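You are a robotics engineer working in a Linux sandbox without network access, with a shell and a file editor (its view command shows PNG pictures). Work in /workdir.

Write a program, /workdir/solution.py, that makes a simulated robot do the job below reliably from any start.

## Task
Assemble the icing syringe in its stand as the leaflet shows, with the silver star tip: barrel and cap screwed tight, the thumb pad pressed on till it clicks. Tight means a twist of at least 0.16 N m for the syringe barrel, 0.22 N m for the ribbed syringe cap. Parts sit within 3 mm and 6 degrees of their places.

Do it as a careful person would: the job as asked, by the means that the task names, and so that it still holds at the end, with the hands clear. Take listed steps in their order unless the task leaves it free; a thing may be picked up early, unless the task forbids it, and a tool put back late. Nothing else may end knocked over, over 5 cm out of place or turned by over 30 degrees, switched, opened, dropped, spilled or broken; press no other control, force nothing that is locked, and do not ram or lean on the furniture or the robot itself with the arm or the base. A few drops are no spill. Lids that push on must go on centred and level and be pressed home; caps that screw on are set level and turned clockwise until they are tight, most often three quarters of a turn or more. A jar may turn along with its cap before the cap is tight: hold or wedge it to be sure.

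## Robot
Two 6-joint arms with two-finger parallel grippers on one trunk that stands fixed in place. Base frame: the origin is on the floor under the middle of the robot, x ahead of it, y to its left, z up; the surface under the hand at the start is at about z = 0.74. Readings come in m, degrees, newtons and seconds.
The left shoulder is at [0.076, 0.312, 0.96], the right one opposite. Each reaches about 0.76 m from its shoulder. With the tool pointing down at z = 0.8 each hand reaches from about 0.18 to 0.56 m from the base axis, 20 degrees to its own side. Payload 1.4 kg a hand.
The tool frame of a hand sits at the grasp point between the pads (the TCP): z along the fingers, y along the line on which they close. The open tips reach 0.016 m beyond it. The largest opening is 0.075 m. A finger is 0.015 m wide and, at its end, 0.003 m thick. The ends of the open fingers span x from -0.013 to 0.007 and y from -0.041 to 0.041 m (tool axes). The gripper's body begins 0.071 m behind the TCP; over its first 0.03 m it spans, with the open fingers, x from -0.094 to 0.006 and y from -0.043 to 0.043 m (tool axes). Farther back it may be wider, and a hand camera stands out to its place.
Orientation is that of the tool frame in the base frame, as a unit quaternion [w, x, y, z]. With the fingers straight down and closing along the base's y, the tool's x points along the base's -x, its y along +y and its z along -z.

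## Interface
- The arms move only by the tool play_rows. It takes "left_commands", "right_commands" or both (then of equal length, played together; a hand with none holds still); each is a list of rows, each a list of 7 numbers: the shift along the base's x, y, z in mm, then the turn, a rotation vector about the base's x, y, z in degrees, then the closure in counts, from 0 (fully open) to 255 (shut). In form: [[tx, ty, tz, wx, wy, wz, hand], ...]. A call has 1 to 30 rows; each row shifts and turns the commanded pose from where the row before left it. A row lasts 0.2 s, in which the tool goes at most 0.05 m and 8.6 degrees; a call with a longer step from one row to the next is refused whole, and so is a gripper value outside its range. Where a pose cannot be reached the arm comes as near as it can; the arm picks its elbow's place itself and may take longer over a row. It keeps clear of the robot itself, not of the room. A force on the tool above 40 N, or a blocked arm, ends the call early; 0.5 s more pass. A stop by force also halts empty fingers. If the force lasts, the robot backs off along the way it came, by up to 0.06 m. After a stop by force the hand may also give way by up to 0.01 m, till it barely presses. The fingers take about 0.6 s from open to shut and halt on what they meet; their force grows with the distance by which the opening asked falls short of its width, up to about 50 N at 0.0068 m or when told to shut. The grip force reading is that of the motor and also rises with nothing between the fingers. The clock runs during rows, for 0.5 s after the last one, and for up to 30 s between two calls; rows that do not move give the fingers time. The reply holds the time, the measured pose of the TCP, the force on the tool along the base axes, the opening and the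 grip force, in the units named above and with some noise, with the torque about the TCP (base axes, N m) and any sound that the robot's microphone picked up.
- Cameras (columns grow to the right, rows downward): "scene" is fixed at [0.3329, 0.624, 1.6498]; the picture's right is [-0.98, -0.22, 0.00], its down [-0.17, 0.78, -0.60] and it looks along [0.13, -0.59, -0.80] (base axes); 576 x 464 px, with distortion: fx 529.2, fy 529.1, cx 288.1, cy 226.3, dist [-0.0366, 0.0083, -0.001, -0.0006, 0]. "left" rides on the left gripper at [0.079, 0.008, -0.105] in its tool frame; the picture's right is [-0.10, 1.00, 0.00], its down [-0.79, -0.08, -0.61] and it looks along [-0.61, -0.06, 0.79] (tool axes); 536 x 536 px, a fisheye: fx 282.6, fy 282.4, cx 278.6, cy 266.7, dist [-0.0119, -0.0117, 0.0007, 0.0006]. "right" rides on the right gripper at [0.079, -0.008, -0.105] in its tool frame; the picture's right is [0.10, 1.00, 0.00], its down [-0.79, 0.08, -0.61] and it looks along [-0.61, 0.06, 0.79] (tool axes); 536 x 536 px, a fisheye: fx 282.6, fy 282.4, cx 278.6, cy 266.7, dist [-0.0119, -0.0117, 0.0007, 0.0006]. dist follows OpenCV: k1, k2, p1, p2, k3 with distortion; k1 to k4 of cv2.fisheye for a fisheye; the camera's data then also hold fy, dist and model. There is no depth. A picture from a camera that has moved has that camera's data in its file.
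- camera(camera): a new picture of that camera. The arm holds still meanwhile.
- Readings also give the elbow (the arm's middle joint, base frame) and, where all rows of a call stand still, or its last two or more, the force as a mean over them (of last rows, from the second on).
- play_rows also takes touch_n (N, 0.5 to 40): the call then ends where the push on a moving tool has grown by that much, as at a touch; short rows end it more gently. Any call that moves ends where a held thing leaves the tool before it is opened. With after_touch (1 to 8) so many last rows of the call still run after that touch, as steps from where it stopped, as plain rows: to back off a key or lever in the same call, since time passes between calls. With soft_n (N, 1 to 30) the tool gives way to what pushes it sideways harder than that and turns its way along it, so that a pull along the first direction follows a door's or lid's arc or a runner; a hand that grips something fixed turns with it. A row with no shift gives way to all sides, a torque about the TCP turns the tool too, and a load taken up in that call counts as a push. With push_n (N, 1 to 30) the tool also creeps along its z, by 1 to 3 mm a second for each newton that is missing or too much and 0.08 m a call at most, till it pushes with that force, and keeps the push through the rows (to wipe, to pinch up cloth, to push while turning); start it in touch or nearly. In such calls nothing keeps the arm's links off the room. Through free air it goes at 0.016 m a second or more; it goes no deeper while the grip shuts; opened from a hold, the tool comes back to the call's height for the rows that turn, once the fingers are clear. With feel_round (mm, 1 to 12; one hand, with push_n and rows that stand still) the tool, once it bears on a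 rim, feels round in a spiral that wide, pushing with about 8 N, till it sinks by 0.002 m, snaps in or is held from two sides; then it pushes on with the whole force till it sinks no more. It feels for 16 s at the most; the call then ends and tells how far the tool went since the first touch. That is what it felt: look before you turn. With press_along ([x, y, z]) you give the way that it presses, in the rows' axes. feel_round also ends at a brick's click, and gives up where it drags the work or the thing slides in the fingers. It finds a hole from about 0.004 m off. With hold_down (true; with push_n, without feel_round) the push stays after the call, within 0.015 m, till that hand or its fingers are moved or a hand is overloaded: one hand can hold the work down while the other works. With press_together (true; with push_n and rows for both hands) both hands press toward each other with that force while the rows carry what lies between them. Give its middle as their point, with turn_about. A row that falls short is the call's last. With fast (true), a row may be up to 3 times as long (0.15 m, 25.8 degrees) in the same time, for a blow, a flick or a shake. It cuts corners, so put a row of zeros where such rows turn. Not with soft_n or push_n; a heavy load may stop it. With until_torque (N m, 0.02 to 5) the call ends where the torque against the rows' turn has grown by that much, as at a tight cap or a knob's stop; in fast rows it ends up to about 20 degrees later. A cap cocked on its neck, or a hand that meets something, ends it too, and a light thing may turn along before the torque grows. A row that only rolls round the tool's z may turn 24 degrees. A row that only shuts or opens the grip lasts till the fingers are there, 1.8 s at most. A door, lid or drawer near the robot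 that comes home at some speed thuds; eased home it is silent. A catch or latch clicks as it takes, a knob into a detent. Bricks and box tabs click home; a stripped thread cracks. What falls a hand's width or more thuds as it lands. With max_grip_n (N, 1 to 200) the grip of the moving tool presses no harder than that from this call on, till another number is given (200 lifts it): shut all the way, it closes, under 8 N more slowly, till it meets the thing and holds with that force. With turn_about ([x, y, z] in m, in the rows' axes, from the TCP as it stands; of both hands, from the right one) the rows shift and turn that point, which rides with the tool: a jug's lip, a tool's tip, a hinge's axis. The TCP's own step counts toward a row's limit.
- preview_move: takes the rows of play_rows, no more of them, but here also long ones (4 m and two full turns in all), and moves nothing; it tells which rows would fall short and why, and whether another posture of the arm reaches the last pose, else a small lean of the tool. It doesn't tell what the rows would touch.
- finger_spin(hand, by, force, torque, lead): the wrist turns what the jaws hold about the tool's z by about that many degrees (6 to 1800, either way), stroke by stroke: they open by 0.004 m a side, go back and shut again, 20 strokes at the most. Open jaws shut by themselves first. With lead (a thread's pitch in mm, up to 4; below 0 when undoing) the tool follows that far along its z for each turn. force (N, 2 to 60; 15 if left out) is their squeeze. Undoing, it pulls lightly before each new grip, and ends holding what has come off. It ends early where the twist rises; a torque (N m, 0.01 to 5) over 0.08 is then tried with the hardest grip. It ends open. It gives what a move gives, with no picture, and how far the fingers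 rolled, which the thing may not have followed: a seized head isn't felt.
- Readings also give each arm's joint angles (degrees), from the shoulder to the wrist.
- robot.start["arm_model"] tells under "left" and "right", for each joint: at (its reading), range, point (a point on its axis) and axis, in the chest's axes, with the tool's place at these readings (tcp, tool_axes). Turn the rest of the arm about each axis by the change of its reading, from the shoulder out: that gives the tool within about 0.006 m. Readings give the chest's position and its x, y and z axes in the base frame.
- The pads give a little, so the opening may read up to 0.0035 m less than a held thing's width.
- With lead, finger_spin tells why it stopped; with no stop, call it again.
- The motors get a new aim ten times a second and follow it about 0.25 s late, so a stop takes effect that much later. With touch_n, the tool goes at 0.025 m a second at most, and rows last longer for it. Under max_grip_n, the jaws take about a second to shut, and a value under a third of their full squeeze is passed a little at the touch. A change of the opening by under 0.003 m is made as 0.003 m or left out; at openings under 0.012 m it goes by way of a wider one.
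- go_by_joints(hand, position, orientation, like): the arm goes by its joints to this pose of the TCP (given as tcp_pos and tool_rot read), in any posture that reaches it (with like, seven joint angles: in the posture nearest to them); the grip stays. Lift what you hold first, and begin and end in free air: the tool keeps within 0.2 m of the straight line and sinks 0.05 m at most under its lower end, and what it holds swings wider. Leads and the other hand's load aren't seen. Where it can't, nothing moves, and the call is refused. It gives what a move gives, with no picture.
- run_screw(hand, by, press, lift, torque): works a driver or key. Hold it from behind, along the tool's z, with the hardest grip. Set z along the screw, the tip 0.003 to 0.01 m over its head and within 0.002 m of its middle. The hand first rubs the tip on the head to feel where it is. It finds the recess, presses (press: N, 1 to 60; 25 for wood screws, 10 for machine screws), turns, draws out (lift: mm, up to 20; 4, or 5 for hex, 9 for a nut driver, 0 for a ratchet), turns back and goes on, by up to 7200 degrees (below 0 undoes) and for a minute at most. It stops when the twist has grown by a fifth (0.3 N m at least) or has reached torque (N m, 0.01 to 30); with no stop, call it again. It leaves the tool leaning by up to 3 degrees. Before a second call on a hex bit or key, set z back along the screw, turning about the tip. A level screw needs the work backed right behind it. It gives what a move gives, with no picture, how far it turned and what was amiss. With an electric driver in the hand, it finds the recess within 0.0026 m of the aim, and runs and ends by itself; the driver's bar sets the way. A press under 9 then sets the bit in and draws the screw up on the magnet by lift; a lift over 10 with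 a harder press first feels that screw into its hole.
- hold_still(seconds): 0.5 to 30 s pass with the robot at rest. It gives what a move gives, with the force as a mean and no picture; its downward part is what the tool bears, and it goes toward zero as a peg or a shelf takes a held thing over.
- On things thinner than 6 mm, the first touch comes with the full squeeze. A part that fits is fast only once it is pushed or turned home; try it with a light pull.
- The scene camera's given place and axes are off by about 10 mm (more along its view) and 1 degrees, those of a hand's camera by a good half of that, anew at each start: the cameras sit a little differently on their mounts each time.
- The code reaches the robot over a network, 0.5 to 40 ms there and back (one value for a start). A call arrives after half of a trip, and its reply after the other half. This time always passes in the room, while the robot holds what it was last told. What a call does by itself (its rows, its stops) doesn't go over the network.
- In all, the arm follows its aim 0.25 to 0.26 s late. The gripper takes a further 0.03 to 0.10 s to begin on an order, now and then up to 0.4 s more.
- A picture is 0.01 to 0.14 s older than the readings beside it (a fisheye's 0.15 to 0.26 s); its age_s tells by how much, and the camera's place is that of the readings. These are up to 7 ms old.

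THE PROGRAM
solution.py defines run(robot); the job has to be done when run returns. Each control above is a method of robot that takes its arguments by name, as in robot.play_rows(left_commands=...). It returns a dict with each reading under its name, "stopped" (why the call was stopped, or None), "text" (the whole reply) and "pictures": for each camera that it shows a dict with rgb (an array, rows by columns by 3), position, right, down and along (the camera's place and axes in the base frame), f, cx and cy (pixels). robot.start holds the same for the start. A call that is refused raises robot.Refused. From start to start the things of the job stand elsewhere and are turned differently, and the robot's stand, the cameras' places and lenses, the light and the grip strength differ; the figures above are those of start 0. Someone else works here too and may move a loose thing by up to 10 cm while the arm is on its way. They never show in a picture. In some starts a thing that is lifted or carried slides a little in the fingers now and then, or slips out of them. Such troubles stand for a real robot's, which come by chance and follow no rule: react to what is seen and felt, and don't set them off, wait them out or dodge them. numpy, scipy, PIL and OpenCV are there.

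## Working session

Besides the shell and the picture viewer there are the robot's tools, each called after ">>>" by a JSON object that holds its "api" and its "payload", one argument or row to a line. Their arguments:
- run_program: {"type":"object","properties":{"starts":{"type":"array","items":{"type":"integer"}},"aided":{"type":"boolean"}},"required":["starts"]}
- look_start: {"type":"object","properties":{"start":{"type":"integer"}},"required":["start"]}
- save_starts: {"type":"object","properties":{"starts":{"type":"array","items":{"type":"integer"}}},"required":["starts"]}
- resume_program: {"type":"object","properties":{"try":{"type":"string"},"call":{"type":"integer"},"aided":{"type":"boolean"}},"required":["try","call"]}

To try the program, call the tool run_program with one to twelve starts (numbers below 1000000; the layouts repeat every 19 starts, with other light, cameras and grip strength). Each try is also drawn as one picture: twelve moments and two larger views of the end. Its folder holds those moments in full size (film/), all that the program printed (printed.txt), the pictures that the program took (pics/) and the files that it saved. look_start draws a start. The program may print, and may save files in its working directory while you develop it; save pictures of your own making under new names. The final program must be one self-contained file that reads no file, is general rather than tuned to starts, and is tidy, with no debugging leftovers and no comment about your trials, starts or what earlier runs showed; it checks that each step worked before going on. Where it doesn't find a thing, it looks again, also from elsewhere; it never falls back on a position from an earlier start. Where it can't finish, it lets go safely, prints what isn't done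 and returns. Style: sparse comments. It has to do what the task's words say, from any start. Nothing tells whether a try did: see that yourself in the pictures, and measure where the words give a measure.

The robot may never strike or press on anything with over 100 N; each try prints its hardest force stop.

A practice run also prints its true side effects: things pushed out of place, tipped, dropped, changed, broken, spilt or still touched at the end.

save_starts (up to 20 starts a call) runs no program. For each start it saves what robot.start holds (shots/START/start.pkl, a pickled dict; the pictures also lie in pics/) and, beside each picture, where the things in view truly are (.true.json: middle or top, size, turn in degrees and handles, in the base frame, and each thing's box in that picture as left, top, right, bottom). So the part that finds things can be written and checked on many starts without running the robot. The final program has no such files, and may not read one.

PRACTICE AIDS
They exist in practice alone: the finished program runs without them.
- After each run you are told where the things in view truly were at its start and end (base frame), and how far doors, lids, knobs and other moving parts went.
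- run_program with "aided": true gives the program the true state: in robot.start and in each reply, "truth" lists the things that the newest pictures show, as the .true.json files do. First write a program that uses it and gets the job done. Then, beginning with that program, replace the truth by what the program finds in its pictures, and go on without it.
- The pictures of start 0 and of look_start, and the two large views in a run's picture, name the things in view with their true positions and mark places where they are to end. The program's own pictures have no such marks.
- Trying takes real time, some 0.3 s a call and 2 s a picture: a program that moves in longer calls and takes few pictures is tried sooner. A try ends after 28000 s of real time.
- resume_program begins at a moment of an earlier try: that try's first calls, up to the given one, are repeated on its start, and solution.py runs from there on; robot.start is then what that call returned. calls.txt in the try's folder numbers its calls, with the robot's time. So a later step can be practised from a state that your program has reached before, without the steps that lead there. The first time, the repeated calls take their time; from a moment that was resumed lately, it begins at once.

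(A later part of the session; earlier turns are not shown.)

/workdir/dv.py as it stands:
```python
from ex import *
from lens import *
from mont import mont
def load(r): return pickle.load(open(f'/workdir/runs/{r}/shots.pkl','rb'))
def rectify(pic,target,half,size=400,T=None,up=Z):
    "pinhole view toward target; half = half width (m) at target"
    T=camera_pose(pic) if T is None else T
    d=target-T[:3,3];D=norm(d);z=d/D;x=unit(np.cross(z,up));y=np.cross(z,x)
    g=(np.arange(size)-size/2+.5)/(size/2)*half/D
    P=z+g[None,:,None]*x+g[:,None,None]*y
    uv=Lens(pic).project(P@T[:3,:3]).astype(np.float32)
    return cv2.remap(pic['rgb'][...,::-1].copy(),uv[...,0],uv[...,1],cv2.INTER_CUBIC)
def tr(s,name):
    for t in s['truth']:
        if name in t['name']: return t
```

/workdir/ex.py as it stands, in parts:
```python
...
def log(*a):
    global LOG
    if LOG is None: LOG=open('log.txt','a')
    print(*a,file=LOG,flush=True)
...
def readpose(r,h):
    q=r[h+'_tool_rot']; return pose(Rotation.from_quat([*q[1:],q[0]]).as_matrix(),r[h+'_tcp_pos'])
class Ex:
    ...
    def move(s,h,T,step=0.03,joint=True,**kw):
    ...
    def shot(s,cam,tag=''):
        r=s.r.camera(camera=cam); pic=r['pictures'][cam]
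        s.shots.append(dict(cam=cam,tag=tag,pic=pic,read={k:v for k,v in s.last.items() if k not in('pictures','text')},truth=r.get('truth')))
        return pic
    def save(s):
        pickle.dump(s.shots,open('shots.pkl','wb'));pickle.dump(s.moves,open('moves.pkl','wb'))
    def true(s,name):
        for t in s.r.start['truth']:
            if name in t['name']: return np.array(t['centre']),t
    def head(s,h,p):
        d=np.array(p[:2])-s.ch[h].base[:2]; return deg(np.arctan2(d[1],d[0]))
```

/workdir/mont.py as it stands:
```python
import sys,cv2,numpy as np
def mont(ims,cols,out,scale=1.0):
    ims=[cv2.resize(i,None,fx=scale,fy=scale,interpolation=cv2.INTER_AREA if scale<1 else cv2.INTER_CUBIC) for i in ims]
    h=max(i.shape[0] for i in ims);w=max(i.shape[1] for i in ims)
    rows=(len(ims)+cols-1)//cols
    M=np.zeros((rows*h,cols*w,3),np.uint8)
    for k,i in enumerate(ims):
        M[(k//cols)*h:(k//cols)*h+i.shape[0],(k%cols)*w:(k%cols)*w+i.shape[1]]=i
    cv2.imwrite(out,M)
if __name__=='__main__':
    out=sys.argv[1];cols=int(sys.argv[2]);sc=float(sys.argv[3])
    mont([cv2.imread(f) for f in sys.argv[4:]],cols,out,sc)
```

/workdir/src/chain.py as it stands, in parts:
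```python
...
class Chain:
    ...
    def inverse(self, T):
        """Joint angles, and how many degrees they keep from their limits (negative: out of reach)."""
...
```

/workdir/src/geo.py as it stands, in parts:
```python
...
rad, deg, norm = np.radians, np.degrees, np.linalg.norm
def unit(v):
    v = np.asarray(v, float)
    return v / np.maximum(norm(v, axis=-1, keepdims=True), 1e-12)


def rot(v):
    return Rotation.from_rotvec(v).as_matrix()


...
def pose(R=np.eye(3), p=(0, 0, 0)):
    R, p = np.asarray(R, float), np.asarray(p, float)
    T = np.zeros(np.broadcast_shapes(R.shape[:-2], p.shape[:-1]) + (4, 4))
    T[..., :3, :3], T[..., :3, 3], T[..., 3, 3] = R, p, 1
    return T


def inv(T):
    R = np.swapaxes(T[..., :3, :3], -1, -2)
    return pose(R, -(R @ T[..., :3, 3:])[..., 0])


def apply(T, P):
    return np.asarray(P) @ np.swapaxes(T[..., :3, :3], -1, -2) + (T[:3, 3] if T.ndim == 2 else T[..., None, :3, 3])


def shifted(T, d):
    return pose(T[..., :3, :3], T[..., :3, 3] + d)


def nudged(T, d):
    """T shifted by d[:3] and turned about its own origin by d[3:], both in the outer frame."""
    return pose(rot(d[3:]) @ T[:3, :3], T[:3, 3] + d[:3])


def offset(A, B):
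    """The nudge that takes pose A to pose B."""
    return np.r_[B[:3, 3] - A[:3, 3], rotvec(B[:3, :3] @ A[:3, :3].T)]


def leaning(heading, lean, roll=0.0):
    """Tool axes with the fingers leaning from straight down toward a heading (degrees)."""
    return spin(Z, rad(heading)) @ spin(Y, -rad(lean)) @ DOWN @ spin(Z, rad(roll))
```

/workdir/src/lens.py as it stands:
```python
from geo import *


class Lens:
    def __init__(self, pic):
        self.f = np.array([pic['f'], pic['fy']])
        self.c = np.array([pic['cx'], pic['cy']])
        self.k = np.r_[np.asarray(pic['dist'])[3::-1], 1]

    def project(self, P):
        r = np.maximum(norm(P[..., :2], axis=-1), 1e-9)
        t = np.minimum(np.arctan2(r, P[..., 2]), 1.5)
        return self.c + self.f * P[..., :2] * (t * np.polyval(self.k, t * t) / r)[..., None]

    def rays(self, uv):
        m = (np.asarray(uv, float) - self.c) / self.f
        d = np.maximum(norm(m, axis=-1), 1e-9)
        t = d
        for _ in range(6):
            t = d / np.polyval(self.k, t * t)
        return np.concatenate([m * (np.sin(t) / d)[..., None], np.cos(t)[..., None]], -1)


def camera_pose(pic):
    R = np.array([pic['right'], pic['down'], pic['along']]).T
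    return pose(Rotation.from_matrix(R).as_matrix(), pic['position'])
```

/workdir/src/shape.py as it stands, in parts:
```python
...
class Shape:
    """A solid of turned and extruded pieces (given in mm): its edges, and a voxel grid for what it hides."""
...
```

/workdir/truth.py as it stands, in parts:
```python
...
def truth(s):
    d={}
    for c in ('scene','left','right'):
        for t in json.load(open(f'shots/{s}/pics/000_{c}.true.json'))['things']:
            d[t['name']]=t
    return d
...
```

```bash
cd /workdir; cat > src/view.py <<'E'
from shape import *
from lens import *


def sample(image, uv):
    uv = np.float32(uv).reshape(-1, *uv.shape[-2:])
    return cv2.remap(image, uv[..., 0], uv[..., 1], cv2.INTER_LINEAR, borderMode=cv2.BORDER_REPLICATE)


class View:
    def __init__(self, pic):
        self.lens = Lens(pic)
        self.rgb = pic['rgb']
        self.image = cv2.GaussianBlur(np.float32(pic['rgb']), (0, 0), 0.6)
        self.log = np.log(self.image + 12)
        self.read = camera_pose(pic)
        lit = cv2.GaussianBlur(self.image.max(2), (0, 0), 1)
        v, u = np.indices(lit.shape)
        self.free = np.float32((np.hypot(u - self.lens.c[0], v - self.lens.c[1]) < 290) & (v > 1) & (u > 1) & (u < lit.shape[1] - 2))

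    def edges(self, C, contours, reach, cue=None, free=None):
        """Look across each contour point for its edge. C is the camera's pose in the points' frame.
        Gives the points, the pixel shift per metre of their motion, the shift found and how sure it is."""
        P, tangent, out, kind = contours[:4]
        probes = P + np.concatenate([np.stack([0 * P, tangent, out]), 0 * P + np.eye(3)[:, None]]) * 1e-4
        uv = self.lens.project(apply(inv(C), probes))
        along = unit(uv[1] - uv[0])
        across = along[:, ::-1] * [1, -1]
        across *= np.where(np.sum(across * (uv[2] - uv[0]), 1) < 0, -1, 1)[:, None]
        gain = np.sum((uv[3:] - uv[0]) * across, -1).T / 1e-4
        h = 0.5 if reach < 7 else 1.0
        s = np.arange(-np.ceil(reach) - 2, np.ceil(reach) + 2.01, h)
        line = uv[0][:, None] + s[:, None] * across[:, None]
        profile = sum(sample(self.image, line + k * along[:, None]) for k in (-1.2, 0, 1.2)) / 3
        level = ndimage.uniform_filter1d(profile.mean(2), int(8 / h) + 1, axis=1) + 25
        d = np.gradient(profile, h, axis=1)
        grey = d.mean(2)
        strength = np.sqrt(grey ** 2 + 3 * np.sum((d - grey[..., None]) ** 2, 2)) / level
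        ridge = ndimage.gaussian_filter1d(profile.mean(2), 0.9 / h, axis=1, order=2) / h ** 2 / level
        strength = np.where(kind[:, None] == 2, 2.5 * np.maximum(ridge, 0), strength)
        merit = strength / (strength + 0.06)
        if cue is not None:
            c, k = sample(cue, line), int(2 / h)
            inside, outside = np.roll(c, k, 1), np.roll(c, -k, 1)
            merit *= np.where(kind[:, None] == 0, (0.15 + 0.85 * inside) * (1 - 0.7 * outside), 0.6)
        peak = (strength > np.roll(strength, 1, 1)) & (strength >= np.roll(strength, -1, 1)) & (abs(s) <= reach)
        merit *= peak * (sample(self.free if free is None else free, line) > 0.99)
        i = np.argmax(merit * np.exp(-(s / reach) ** 2), 1).clip(1, len(s) - 2)
        n = np.arange(len(P))
        a, b, c = (strength[n, i + k] for k in (-1, 0, 1))
        shift = s[i] + h * np.clip(0.5 * (a - c) / np.minimum(a - 2 * b + c, -1e-9), -1, 1)
        return P, gain, shift, merit[n, i]


def normal_equations(rows, shift, weight, reach, robust=None):
    """Robust least squares of edge shifts: the information matrix and vector."""
    weight = weight / (1 + (shift / (0.45 * reach)) ** 2)
    return rows.T @ (rows * weight[:, None]), rows.T @ (weight * shift)
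E
cat >> dv.py <<'E'
from view import *
def box(w,d,cx=0,cy=0): return [(cx-w/2,cy-d/2),(cx+w/2,cy-d/2),(cx+w/2,cy+d/2),(cx-w/2,cy+d/2)]
def draw(img,lens,C,contours,sc=1,org=(0,0),col=None):
    uv=lens.project(apply(inv(C),contours[0]))
    for (u,v),k in zip(uv,contours[3]):
        x,y=int((u-org[0]+.5)*sc),int((v-org[1]+.5)*sc)
        if 0<=x<img.shape[1] and 0<=y<img.shape[0]: cv2.circle(img,(x,y),0 if sc<3 else 1,col or [(0,255,0),(0,255,255),(255,0,255)][k],-1)
def zoom(view,C,cs,size=400,pad=10,dots=True):
    uv=view.lens.project(apply(inv(C),cs[0]));lo=uv.min(0)-pad;hi=uv.max(0)+pad
    w=(hi-lo).max();org=(lo+hi)/2-w/2;sc=size/w
    M=np.array([[1/sc,0,org[0]+.5/sc-.5],[0,1/sc,org[1]+.5/sc-.5]])
    im=cv2.warpAffine(view.rgb[...,::-1].copy(),M,(size,size),flags=cv2.INTER_CUBIC|cv2.WARP_INVERSE_MAP)
    if dots: draw(im,view.lens,C,cs,sc,org)
    return cv2.rotate(im,cv2.ROTATE_180)
E
cat > t_finger.py <<'E'
from dv import *
import scipy.sparse as sp
NOM={'left':pose(rot(rad([-28.45,-31.3,91.75])),[0.079,0.0078,-0.1047]),'right':pose(rot(rad([-30.6,-27.7,81.1])),[0.079,-0.0078,-0.1042])}
# vertices: far2, far1, iknee, tipI, tipO, k1, k2
V=np.array([[-55,0,-33],[-28,0,-12],[-2,0,14.5],[7,0,16],[7,3,16],[7,7.2,-11],[7,25,-50]],float)/1000
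data=[]
for i in range(19):
    st=pickle.load(open(f'shots/{i}/start.pkl','rb'))
    for h in NOM: data.append(((i,h),View(st['pictures'][h]),st[h+'_finger_gap']))
for s in load('006_start0'):
    if s['tag']=='gap' and s['read'][s['cam']+'_finger_gap']>0.01: data.append(((0,s['cam']),View(s['pic']),s['read'][s['cam']+'_finger_gap']))
keys=sorted({d[0] for d in data});mount={k:np.zeros(6) for k in keys}
def contours(V,gap):
    P=[];T=[];W=[];O=[];SG=[]
    for sg in(-1,1):
        for i in range(len(V)-1):
            n=max(2,int(norm(V[i+1]-V[i])/0.0015))
            for t in (np.arange(n)+.5)/n:
                w=np.zeros(len(V));w[i]=1-t;w[i+1]=t
                P.append((w@V+[0,gap/2,0])*[1,sg,1]);T.append(unit(V[i+1]-V[i])*[1,sg,1]);W.append(w);SG.append(sg)
                O.append(np.array([[0,-1,0],[0,-1,0],[0,-1,1],[0,0,1],[0,1,0],[0,1,0]][i])*[1,sg,1])
    return [np.array(P),np.array(T),np.array(O,float),np.zeros(len(P),int)],np.array(W),np.array(SG)
V0=V.copy()
for it,reach in enumerate([25,25,20,12,8,6,4,3,3,2,2,2,2,2]):
    N=len(V)*3+6*len(keys);H=np.zeros((N,N));g=np.zeros(N);rs=[]
    for k,v,gap in data:
        cs,W,SG=contours(V,gap);C=nudged(NOM[k[1]],mount[k])
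        cue=np.float32(np.clip((85-v.image.max(2))/30,0,1))
        P,a,r,w=v.edges(C,cs,reach,cue)
        Jm=np.zeros((len(P),N));i=len(V)*3+6*keys.index(k)
        Jm[:,i:i+6]=-np.c_[a,np.cross(P-C[:3,3],a)]
        Jm[:,:len(V)*3]=(W[:,:,None]*(a*np.c_[np.ones(len(a)),SG,np.ones(len(a))])[:,None]).reshape(len(P),-1)
        h_,g_=normal_equations(Jm,r,w,reach);H+=h_;g+=g_;rs.append(r[w>0.3])
    sv=np.full(V.shape,0.003 if it>3 else 1e-6);sv[:4,1]=1e-6;sv[3:,0]=3e-4 if it>3 else 1e-6
    sig=np.r_[sv.ravel(),np.tile([.004]*3+[.01]*3,len(keys))]
    x0=np.r_[(V-V0).ravel(),np.concatenate([mount[k] for k in keys])]
    d=np.linalg.solve(H+np.diag(sig**-2),g-x0/sig**2)
    V=V+d[:V.size].reshape(V.shape)
    for i,k in enumerate(keys): mount[k]+=d[V.size+6*i:][:6]
    print(reach,np.median(abs(np.concatenate(rs))))
print(V*1000)
M=np.array([mount[k] for k in keys]);print(M.mean(0)*1000,M.std(0)*1000,abs(M).max(0)*1000)
ims=[]
for k,v,gap in data[:2]+data[-1:]:
    cs=contours(V,gap)[0];ims.append(zoom(v,nudged(NOM[k[1]],mount[k]),cs,600))
mont(ims,3,'v/a.png')
E
python t_finger.py
```

```text
25 6.347333133220673
25 1.2966688722372055
20 1.1171371787786484
12 1.0996529012918472
8 1.0557215586304665
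6 0.293332040309906
4 0.18098964542150497
3 0.16599321365356445
3 0.1578630805015564
2 0.15231971442699432
2 0.14545665681362152
2 0.14342807233333588
2 0.1431153267621994
2 0.144561305642128
[[-43.4587   0.0001 -40.4075]
 [-17.7959   0.0001  -0.6965]
 [ -4.1768  -0.      15.0683]
 [  6.498   -0.      14.7514]
 [  6.8988   2.4503  14.5287]
 [  7.1084   7.1557 -12.4855]
 [  7.324   22.7757 -50.6708]]
[-0.1167 -0.3687  0.0193 -1.8533  0.8852 -0.5287] [4.6483 3.4803 4.7012 6.4345 5.7856 6.5509] [12.0784  8.0299 10.5215 16.9178 13.5435 17.148 ]
```

View /workdir/v/a.png

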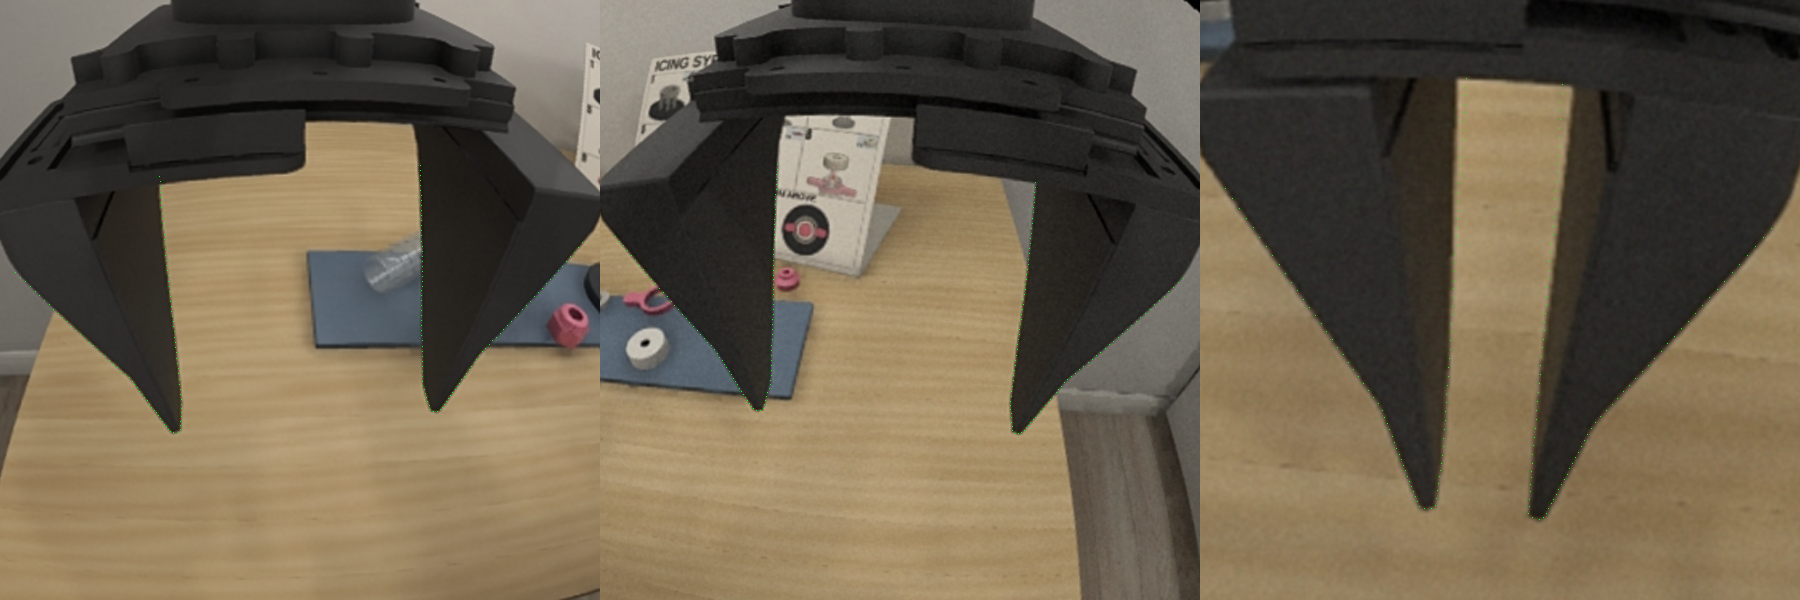

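```bash
cd /workdir
cat >> dv.py <<'E'
NOM={'left':pose(rot(rad([-28.45,-31.3,91.75])),[0.079,0.0078,-0.1047]),'right':pose(rot(rad([-30.6,-27.7,81.1])),[0.079,-0.0078,-0.1042])}
FV=np.array([[-43.5,0,-40.4],[-17.8,0,-0.7],[-4.2,0,15.1],[6.5,0,14.75],[6.9,2.45,14.5],[7.1,7.15,-12.5],[7.3,22.8,-50.7]])/1000
def fcont(gap,V=FV):
    P=[];T=[];O=[]
    for sg in(-1,1):
        for i in range(len(V)-1):
            n=max(2,int(norm(V[i+1]-V[i])/0.0015))
            for t in (np.arange(n)+.5)/n:
                P.append((V[i]*(1-t)+t*V[i+1]+[0,gap/2,0])*[1,sg,1]);T.append(unit(V[i+1]-V[i])*[1,sg,1])
                O.append(np.array([[0,-1,0],[0,-1,0],[0,-1,1],[0,0,1],[0,1,0],[0,1,0]][i])*[1,sg,1])
    return [np.array(P),np.array(T),np.array(O,float),np.zeros(len(P),int)]
def mountfit(views,h,gap=0.075):
    m=np.zeros(6);cs=fcont(gap);sig=np.array([.005]*3+[.007]*3)
    for reach in [25,25,20,12,8,6,4,3,2,2,2]:
        H=np.diag(sig**-2);g=-m/sig**2;C=nudged(NOM[h],m)
        for v in views:
            cue=np.float32(np.clip((85-v.image.max(2))/30,0,1))
            P,a,r,w=v.edges(C,cs,reach,cue);h_,g_=normal_equations(-np.c_[a,np.cross(P-C[:3,3],a)],r,w,reach);H+=h_;g+=g_
        m+=np.linalg.solve(H,g)
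    return nudged(NOM[h],m),m
def handmask(v,M,gap):
    free=v.free.copy()
    fin=np.array([[-45,0,-40],[-18,0,-.7],[-4,0,15],[7,0,15],[7,2.5,15],[7,7.2,-12.5],[7,0,-12.5]])/1000
    fin2=np.array([[7,7.2,-12.5],[7,0,-12.5],[-45,0,-40],[7.5,24,-50],[8,25,-72],[8,0,-72],[-60,0,-72],[-60,25,-72]])/1000
    m=np.zeros(free.shape,np.uint8)
    for sg in(-1,1):
        for F in(fin,fin2):
            F=(F+[0,gap/2,0])*[1,sg,1]
            Q=(F[:,None,None]+np.linspace(0,1,5)[:,None]*(F[None,:,None]-F[:,None,None])).reshape(-1,3)
            cv2.fillConvexPoly(m,cv2.convexHull(np.int32(v.lens.project(apply(inv(M),Q)))),1)
    Q=np.array([[8,y,-62] for y in np.linspace(-62,62,15)])/1000
    uv=v.lens.project(apply(inv(M),Q));cv2.fillPoly(m,[np.int32(np.r_[uv,[[uv[-1,0],600],[uv[0,0],600]]])],1)
    return free*(1-cv2.dilate(m,np.ones((5,5),np.uint8)))
BOARD=Shape(prisms=[(box(140,800),-10,0)],step=5,voxel=2)
def blue(v):
    return np.float32(np.clip((v.log[...,2]-v.log[...,0]+0.1)/0.2,0,1))
def boardfit(v,C,B,sig=np.array([.02]*3+[.1]*3),reaches=(45,45,30,20,12,8,5,4,3,2,2,2)):
    C0=inv(B)@C;m=np.zeros(6);cue=blue(v)
    for reach in reaches:
        C=nudged(C0,m);cs=BOARD.contours(C[:3,3])
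        if reach>3.5: cs=[c[cs[3]==0] for c in cs]
        P,a,r,w=v.edges(C,cs,reach,cue)
        H,g=normal_equations(-np.c_[a,np.cross(P-C[:3,3],a)],r,w,reach)
        m+=np.linalg.solve(H+np.diag(sig**-2),g-m/sig**2)
    return B@nudged(C0,m),cs,r,w,H
def boardpose(s):
    from truth import truth
    t=truth(s).get('collared plain tip');c=t['centre'] if t else [0.572,0.137]
    return pose(np.eye(3),[c[0],c[1]-0.237,0.75])
E
cat > t_board.py <<'E'
from dv import *
out=[];ims=[]
for st in (0,4,9,13):
    S=load(f'005_start{st}');B=boardpose(st)
    for h in NOM:
        SS=[s for s in S if s['cam']==h];vs=[View(s['pic']) for s in SS]
        M,m=mountfit(vs[:3],h);print(st,h,'mount',m*1000)
        for k,(s,v) in enumerate(zip(SS,vs)):
            v.free=handmask(v,M,0.075)
            Tr=readpose(s['read'],h)
            C,cs,r,w,H=boardfit(v,Tr@M,B)
            Tt=C@inv(M);d=offset(Tr,Tt);sd=np.sqrt(np.diag(np.linalg.inv(H+np.eye(6))))
            out.append((st,h,s['read'][h+'_joint angles'],Tr,Tt,H,C))
            if st==0 or k<3: print('  ',(d[:3]*1000).round(1),deg(d[3:]).round(1),'res',np.median(abs(r[w>0.3])).round(2),(w>0.3).sum(),'sd',(sd[:3]*1000).round(1))
            if st==0 and h=='left' and k in(0,4,5): 
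                im=v.rgb[...,::-1].copy();im=cv2.resize(np.uint8(im*(0.5+0.5*v.free[...,None])),None,fx=1.2,fy=1.2);draw(im,v.lens,inv(B)@C,cs,1.2);ims.append(im[:500])
pickle.dump(out,open('board.pkl','wb'));mont(ims,3,'v/a.png')
E
python t_board.py
```

```text
0 left mount [-2.0458  4.5311  3.4458  4.4834 -1.0625  3.2649]
   [32.7 46.9 28.6] [ 0.2 12.9  2.3] res 0.15 411 sd [4.2 2.4 2.1]
   [-5.2 24.6 -5.4] [-5.5 -0.1  1.6] res 0.26 249 sd [3.  2.3 4.1]
   [  5.9 148.2  -8.1] [-33.8   6.1  -7.1] res 0.93 86 sd [4.5 3.  7.3]
   [ -6.  -14.1  18.6] [-0.2  4.   3.4] res 0.27 127 sd [1.3 4.4 6.2]
   [-1.1 -6.5 13.8] [-0.8  0.3  2.6] res 0.33 184 sd [1.2 4.3 5.8]
   [ 4.9 -5.3 23.5] [0.2 4.1 3.7] res 0.12 163 sd [ 8.4 20.3  9.6]
   [-1.5 12.7  6. ] [0.2 3.4 2.4] res 0.32 279 sd [3.2 5.1 2.7]
   [ 16.1 125.   69.7] [-7.8 11.2 -1.4] res 0.66 292 sd [ 5.   3.5 10.3]
   [  1.7 177.7  23. ] [-5.5  5.  -0.9] res 0.26 154 sd [8.6 2.2 6.6]
   [-8.  -3.2  0.2] [-1.2 -0.3  2.3] res 0.35 280 sd [1.2 2.7 4.8]
   [-5.5 28.2 14.9] [0.7 3.4 2.5] res 0.31 292 sd [1.3 7.7 5.7]
   [-2.4 32.2 23.6] [0.5 4.8 2.5] res 0.3 303 sd [2.  7.5 6.9]
   [-10.5 -12.1  13.4] [-1.9  1.5  2.4] res 0.33 265 sd [1.2 5.6 7.1]
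   [-6.6 -0.8  1.5] [-0.6  0.5  3.1] res 0.32 408 sd [1.3 3.3 3. ]
   [1.3 2.3 2. ] [-0.7  0.7  2.7] res 0.08 201 sd [3.6 2.3 1.8]
0 right mount [ -2.9642   4.543    6.7691   0.0543  10.4221 -11.6743]
   [-2.3  4.   4.2] [-0.6 -1.7 -0.5] res 0.28 404 sd [1.5 1.7 1.7]
   [ 2.5  2.4 11.5] [-1.   1.1 -1.1] res 0.1 244 sd [4.3 1.6 4.7]
   [ 4.4 -6.2 21.2] [-2.3  2.5 -1.9] res 0.56 119 sd [10.2  8.5  5. ]
   [ -47.3 -250.  -138.7] [ 17.1 -43.2  11.1] res 1.02 87 sd [4.4 0.9 1.1]
   [ 37.1 -61.2  14. ] [14.3 11.5  2.3] res 0.35 351 sd [4.1 1.1 3.3]
   [-7.2 16.8 49.3] [-0.7  3.8 -0.4] res 0.13 273 sd [1.9 4.  8.2]
   [-1.8  1.6  6.2] [-0.8 -1.2 -0.5] res 0.04 73 sd [11.1  8.5  3.2]
   [11.1 -0.4 12.9] [-0.7  3.7 -1.9] res 0.09 247 sd [4.5 0.7 2.9]
   [  8.8 -27.1  43.7] [6.4 8.5 1.7] res 0.55 379 sd [3.5 0.9 5.5]
   [-125.1  -65.3  -19.4] [ 12.2 -32.4  14.4] res 0.19 183 sd [1.7 1.5 3.1]
   [ 34.9  60.8 175. ] [ 0.1 23.6 -0.1] res 0.48 379 sd [5.9 4.1 5. ]
   [7.9 2.2 9.9] [-1.   0.2 -0.8] res 0.39 167 sd [5.  3.1 3.7]
   [-12.8 -12.5  16.3] [ 2.1  0.3 -1.4] res 0.65 144 sd [ 6.   8.7 18.5]
   [-0.2 11.6 49. ] [ 1.4  5.8 -0.4] res 0.13 225 sd [2.9 4.1 6.2]
   [ 25.9 -41.5  34.1] [ 2.  10.4 -1.3] res 0.39 276 sd [5.2 2.  3.7]
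4 left mount [-1.2911  0.0817  3.1508 -7.3576  5.4847  3.9038]
   [ -9.6 -11.9   7.7] [-2.2 -3.  -0.6] res 0.28 423 sd [1.3 1.6 1.8]
   [47.2 57.2 16.9] [-17.6  10.   -7. ] res 1.05 72 sd [10.3  1.2  3.8]
   [ 130.8   87.2 -146.6] [-33.    9.6 -17.4] res 0.65 77 sd [3.1 4.7 2.8]
4 right mount [-4.5513 -3.3493 -5.5212  0.975  -0.8845 -7.2754]
   [ 16.4 -13.5  22.2] [ 0.7  6.3 -1.8] res 0.33 373 sd [5.4 3.7 4.2]
   [ 5.4 11.7 15.4] [ 0.3  1.9 -2. ] res 0.46 274 sd [4.9 2.8 4.8]
   [14.5  3.8 25. ] [-0.6  4.1 -2.1] res 0.28 166 sd [14.   3.5 11.3]
9 left mount [-0.566   3.5324 -4.1842  7.6062 -3.3205  1.5518]
   [-1.6  1.4  4.6] [-2.  -1.1  2.7] res 0.16 378 sd [3.  3.1 2.1]
   [ 1.3 -0.8  5.8] [-1.2 -1.8  3.4] res 0.19 283 sd [3.4 1.5 2.4]
   [ 100.7  131.  -228.9] [-44.7  18.8 -11.8] res 1.44 19 sd [ 3.7 10.3  3.5]
9 right mount [ -3.6822   7.56     2.1627 -12.3004  -3.6036  -4.5093]
   [-1.  -1.7  1.8] [-1.1  2.2  0.1] res 0.15 358 sd [3.6 1.5 2.2]
   [1.9 0.9 3.1] [-0.3  3.7 -0.8] res 0.1 209 sd [5.4 1.5 3. ]
   [  90.3  -49.2 -142.9] [35.7 17.1 13.6] res 0.08 191 sd [1.6 2.  2.5]
13 left mount [ 4.1376 -3.0895 -6.8744  0.0909  2.4872  3.0737]
   [ 1.7 11.5  9.6] [ 0.6  1.1 -1.1] res 0.14 399 sd [3.  3.5 3.4]
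   [20.1 -4.  27. ] [ 0.   8.5 -1.4] res 0.26 373 sd [6.7 2.  4.4]
   [ 2.5  0.4 10.7] [ 0.5  1.5 -0.8] res 0.15 221 sd [6.8 1.9 7.5]
13 right mount [  6.2619  -5.9434   6.7453 -19.1801   0.0521  -7.4728]
   [-0.1  3.7  9.7] [ 1.1  2.6 -3.4] res 0.16 374 sd [2.9 1.7 3.3]
   [ 32.3 -51.4   1.9] [17.3  8.2  4.3] res 1.3 64 sd [10.2  1.8  7. ]
   [  5.4 -14.4   6.1] [ 2.8  0.7 -3.3] res 0.19 94 sd [13.  13.7  5. ]
```

View /workdir/v/a.png

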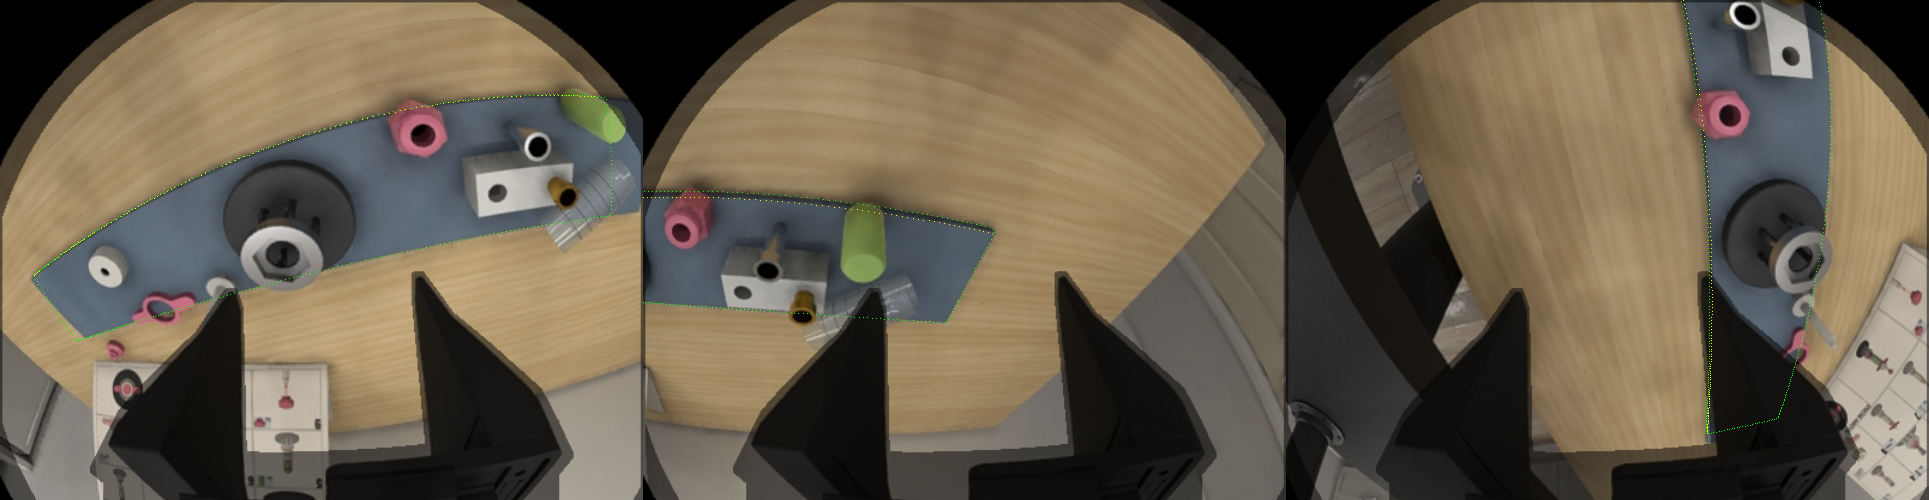

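```bash
cd /workdir; python - <<'E'
from dv import *
ims=[]
for st in (0,4,7,9,10,13):
    pic=pickle.load(open(f'shots/{st}/start.pkl','rb'))['pictures']['scene'];B=boardpose(st)
    C=camera_pose(pic)
    x,y=np.meshgrid(np.arange(0.55,-0.55,-0.004),np.arange(0.85,-0.85,-0.004),indexing='ij')
    P=np.stack([x+B[0,3],y+B[1,3],0*x+0.74],-1).reshape(-1,3)
    Pc=apply(inv(C),P);K=np.array([[pic['f'],0,pic['cx']],[0,pic['fy'],pic['cy']],[0,0,1]])
    uv=cv2.projectPoints(Pc,np.zeros(3),np.zeros(3),K,pic['dist'])[0].reshape(*x.shape,2).astype(np.float32)
    im=cv2.remap(pic['rgb'][...,::-1].copy(),uv[...,0],uv[...,1],cv2.INTER_LINEAR)
    for a in np.arange(-0.8,0.81,0.2): cv2.circle(im,(int((0.85-a)/.004),137),2,(0,0,255),-1)
    for a in np.arange(-0.4,0.41,0.1): cv2.circle(im,(212,int((0.55-a)/.004)),2,(0,0,255),-1)
    ims.append(im)
mont(ims,3,'v/a.png',1.2)
E
```

```text
(no output)
```

View /workdir/v/a.png

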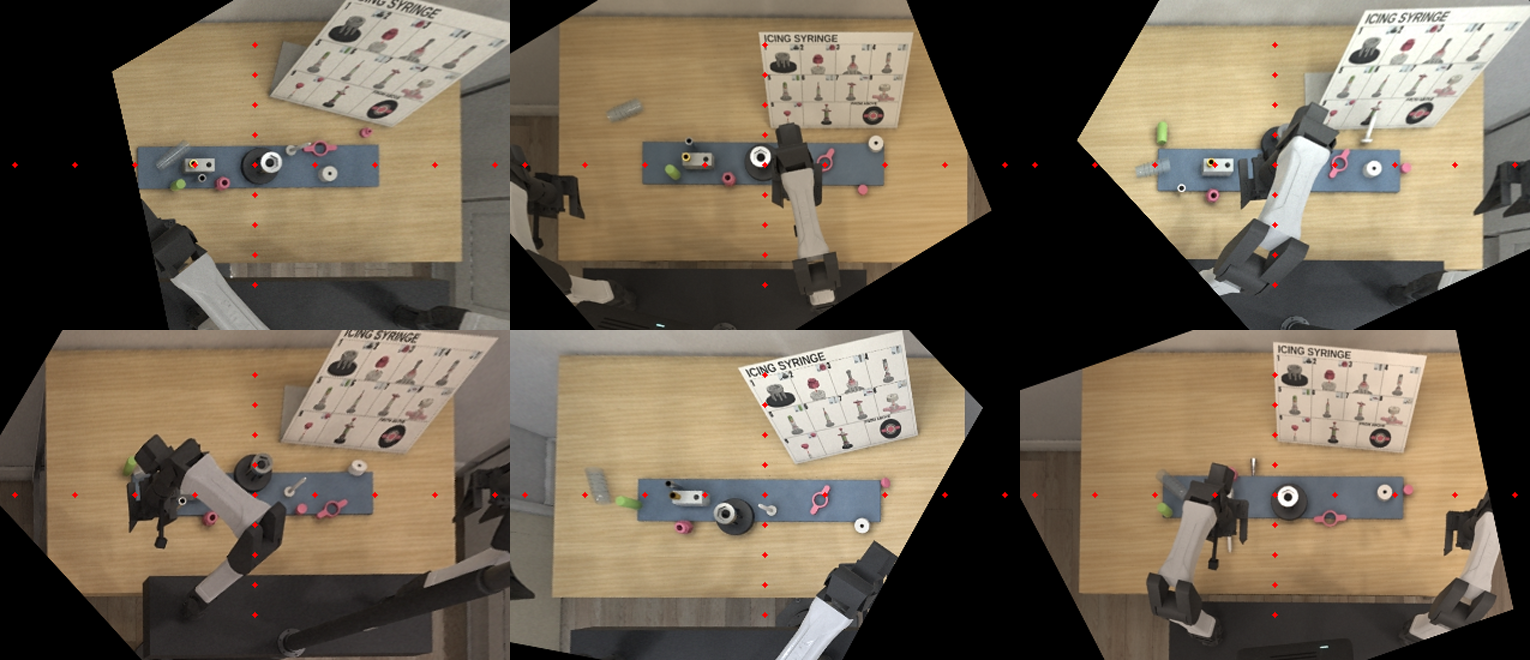

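```bash
cd /workdir
cat > solution.py <<'E'
import sys
sys.path.insert(0,'/workdir')
from ex import *
CAM=np.array([0.079,0,-0.105])
def run(robot):
    e=Ex(robot)
    for h,names in (('left',('nose','star','roll','barrel','stand')),('right',('plunger','winged','cap','thumb'))):
        sg=1 if h=='left' else -1
        p=[0.48,sg*0.2,0.93];e.move(h,pose(leaning(0.5*e.head(h,p),12),p),still=1); e.shot(h,'survey')
        for n in names:
            try: c,t=e.true(n)
            except TypeError: continue
            for lean,dist,el,daz in ((72,0.10,15,0),(45,0.10,42,0),(20,0.12,65,20)):
                if n in('stand','barrel','plunger','winged'): dist+=0.03
                az=e.head(h,c)*0.6+daz
                cp=c+dist*np.array([-np.cos(rad(el))*np.cos(rad(az)),-np.cos(rad(el))*np.sin(rad(az)),np.sin(rad(el))])
                cp[2]=max(cp[2],0.79)
                R=leaning(az,lean);T=pose(R,cp-R@CAM)
                zmin=max(t['foot_top_z'][1]+0.03,0.845 if h=='left' else 0.80)
                if T[2,3]<zmin: T=shifted(T,[0,0,zmin-T[2,3]])
                if h=='right' and T[0,3]>0.66: continue
                if lean>60 and cp[0]>0.44 and h=='left': continue
                if e.ch[h].inverse(T)[1]<2 or e.ch[h].inverse(shifted(T,[0,0,0.09]))[1]<1: continue
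                e.move(h,shifted(T,[0,0,0.09]));e.move(h,T,still=1);e.shot(h,n);e.move(h,shifted(T,[0,0,0.09]))
        e.move(h,pose(leaning(0,0),[0.27,0.42 if h=='left' else -0.42,0.97]))
    e.save()
E
```

```text
(no output)
```

>>> {"api": "run_program", "payload": {
  "starts": [0,2,8,15],
  "aided": true
}}

```text
start 0: the program ran to its end; ended at 159 s after 90 calls; force stops 0; side effects: none; picture: runs/007_start0/film.png
truly, at the start (base frame, m): syringe stand middle [0.522, 0.05, 0.782], turned -90.0 degrees; six-sided syringe nose middle [0.465, 0.177, 0.765], turned 93.0 degrees; collared star tip middle [0.477, 0.259, 0.776], turned -77.0 degrees; chilled buttercream roll middle [0.458, 0.329, 0.781], turned 102.0 degrees; syringe plunger middle [0.573, -0.052, 0.792], turned 80.0 degrees; winged finger grip middle [0.579, -0.148, 0.754], turned -88.0 degrees; syringe barrel middle [0.555, 0.341, 0.772], turned 132.0 degrees; ribbed syringe cap middle [0.494, -0.171, 0.758], turned -167.0 degrees; thumb pad middle [0.632, -0.308, 0.75], turned 34.0 degrees; collared plain tip middle [0.522, 0.287, 0.781], turned -90.0 degrees
truly, at the end (base frame, m): syringe stand middle [0.522, 0.05, 0.782], turned -90.0 degrees; six-sided syringe nose middle [0.465, 0.177, 0.765], turned 93.0 degrees; collared star tip middle [0.477, 0.259, 0.776], turned -77.0 degrees; chilled buttercream roll middle [0.458, 0.329, 0.781], turned 102.0 degrees; syringe plunger middle [0.573, -0.052, 0.792], turned 80.0 degrees; winged finger grip middle [0.579, -0.148, 0.754], turned -88.0 degrees; syringe barrel middle [0.555, 0.341, 0.772], turned 132.0 degrees; ribbed syringe cap middle [0.494, -0.171, 0.758], turned -167.0 degrees; thumb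 pad middle [0.632, -0.308, 0.75], turned 34.0 degrees; collared plain tip middle [0.522, 0.287, 0.781], turned -90.0 degrees

start 2: the program ran to its end; ended at 146 s after 86 calls; force stops 0; side effects: none; picture: runs/007_start2/film.png
truly, at the start (base frame, m): syringe stand middle [0.522, -0.05, 0.782], turned -90.0 degrees; six-sided syringe nose middle [0.557, 0.078, 0.765], turned 31.0 degrees; collared star tip middle [0.485, 0.127, 0.776], turned -13.0 degrees; chilled buttercream roll middle [0.519, 0.369, 0.771], turned -7.0 degrees; syringe plunger middle [0.382, -0.202, 0.751], turned 107.0 degrees; winged finger grip middle [0.547, -0.251, 0.754], turned -30.0 degrees; syringe barrel middle [0.457, 0.281, 0.772], turned -90.0 degrees; ribbed syringe cap middle [0.59, -0.465, 0.754], turned -15.0 degrees; thumb pad middle [0.436, -0.313, 0.75], turned 123.0 degrees; syringe parts board middle [0.522, -0.05, 0.763], turned -90.0 degrees; collared plain tip middle [0.522, 0.187, 0.781], turned -90.0 degrees; syringe leaflet middle [0.763, -0.245, 0.873], turned -92.0 degrees
truly, at the end (base frame, m): syringe stand middle [0.522, -0.05, 0.782], turned -90.0 degrees; six-sided syringe nose middle [0.557, 0.078, 0.765], turned 31.0 degrees; collared star tip middle [0.485, 0.127, 0.776], turned -13.0 degrees; chilled buttercream roll middle [0.519, 0.369, 0.771], turned -7.0 degrees; syringe plunger middle [0.382, -0.202, 0.751], turned 107.0 degrees; winged finger grip middle [0.547, -0.251, 0.754], turned -30.0 degrees; syringe barrel middle [0.457, 0.281, 0.772], turned -90.0 degrees; ribbed syringe cap middle [0.59, -0.465, 0.754], turned -15.0 degrees; thumb pad middle [0.436, -0.313, 0.75], turned 123.0 degrees;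 collared plain tip middle [0.522, 0.187, 0.781], turned -90.0 degrees

start 8: the program ran to its end; ended at 149 s after 86 calls; force stops 0; side effects: none; picture: runs/007_start8/film.png
truly, at the start (base frame, m): syringe stand middle [0.522, 0.0, 0.782], turned -90.0 degrees; six-sided syringe nose middle [0.577, 0.14, 0.765], turned -59.0 degrees; collared star tip middle [0.47, 0.109, 0.776], turned 100.0 degrees; chilled buttercream roll middle [0.549, 0.349, 0.781], turned 118.0 degrees; syringe plunger middle [0.564, -0.11, 0.792], turned -69.0 degrees; winged finger grip middle [0.473, -0.185, 0.754], turned -12.0 degrees; syringe barrel middle [0.47, 0.297, 0.772], turned -34.0 degrees; ribbed syringe cap middle [0.59, -0.375, 0.758], turned -113.0 degrees; thumb pad middle [0.477, -0.115, 0.76], turned -25.0 degrees; syringe parts board middle [0.522, 0.0, 0.763], turned -90.0 degrees; collared plain tip middle [0.522, 0.237, 0.781], turned -90.0 degrees
truly, at the end (base frame, m): syringe stand middle [0.522, 0.0, 0.782], turned -90.0 degrees; six-sided syringe nose middle [0.577, 0.14, 0.765], turned -59.0 degrees; collared star tip middle [0.47, 0.109, 0.776], turned 100.0 degrees; chilled buttercream roll middle [0.549, 0.349, 0.781], turned 118.0 degrees; syringe plunger middle [0.564, -0.11, 0.792], turned -69.0 degrees; winged finger grip middle [0.473, -0.185, 0.754], turned -12.0 degrees; syringe barrel middle [0.472, 0.296, 0.772], turned -34.0 degrees; ribbed syringe cap middle [0.59, -0.375, 0.758], turned -113.0 degrees; thumb pad middle [0.477, -0.115, 0.76], turned -25.0 degrees; collared plain tip middle [0.522, 0.237, 0.781], turned -90.0 degrees

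start 15: the program ran to its end; ended at 151 s after 86 calls; force stops 0; side effects: none; picture: runs/007_start15/film.png
truly, at the start (base frame, m): syringe stand middle [0.522, 0.05, 0.782], turned -90.0 degrees; six-sided syringe nose middle [0.442, 0.283, 0.762], turned 87.0 degrees; collared star tip middle [0.406, 0.335, 0.749], turned 82.0 degrees; chilled buttercream roll middle [0.507, 0.498, 0.756], turned 179.0 degrees; syringe plunger middle [0.582, -0.053, 0.792], turned -46.0 degrees; winged finger grip middle [0.463, -0.224, 0.754], turned -30.0 degrees; syringe barrel middle [0.588, 0.361, 0.772], turned -133.0 degrees; ribbed syringe cap middle [0.581, -0.257, 0.758], turned -142.0 degrees; thumb pad middle [0.584, -0.362, 0.751], turned 75.0 degrees; collared plain tip middle [0.522, 0.287, 0.781], turned -90.0 degrees
truly, at the end (base frame, m): syringe stand middle [0.522, 0.05, 0.782], turned -90.0 degrees; six-sided syringe nose middle [0.442, 0.283, 0.762], turned 87.0 degrees; collared star tip middle [0.406, 0.335, 0.749], turned 82.0 degrees; chilled buttercream roll middle [0.507, 0.498, 0.756], turned 179.0 degrees; syringe plunger middle [0.582, -0.053, 0.792], turned -46.0 degrees; winged finger grip middle [0.463, -0.224, 0.754], turned -30.0 degrees; syringe barrel middle [0.588, 0.361, 0.772], turned -133.0 degrees; ribbed syringe cap middle [0.581, -0.257, 0.758], turned -142.0 degrees; thumb pad middle [0.584, -0.362, 0.751], turned 75.0 degrees; collared plain tip middle [0.522, 0.287, 0.781], turned -90.0 degrees
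```

```bash
cd /workdir; python - <<'E'
from dv import *
ims={}
for r in (0,2,8,15):
  for s in load(f'007_start{r}'):
    t=tr(s,s['tag']) if s['tag']!='survey' else None
    if t is None: continue
    im=rectify(s['pic'],np.array(t['centre']),max(t['size'])*0.6+0.008,260)
    ims.setdefault(s['tag'],[]).append(im)
print({k:len(v) for k,v in ims.items()})
mont(sum([v[:7]+[0*v[0]]*(7-len(v[:7])) for k,v in list(ims.items())[:5]],[]),7,'v/a.png')
mont(sum([v[:7]+[0*v[0]]*(7-len(v[:7])) for k,v in list(ims.items())[5:]],[]),7,'v/b.png')
E
```

```text
{'nose': 8, 'star': 12, 'roll': 8, 'barrel': 9, 'stand': 8, 'plunger': 8, 'winged': 10, 'cap': 9, 'thumb': 9}
```

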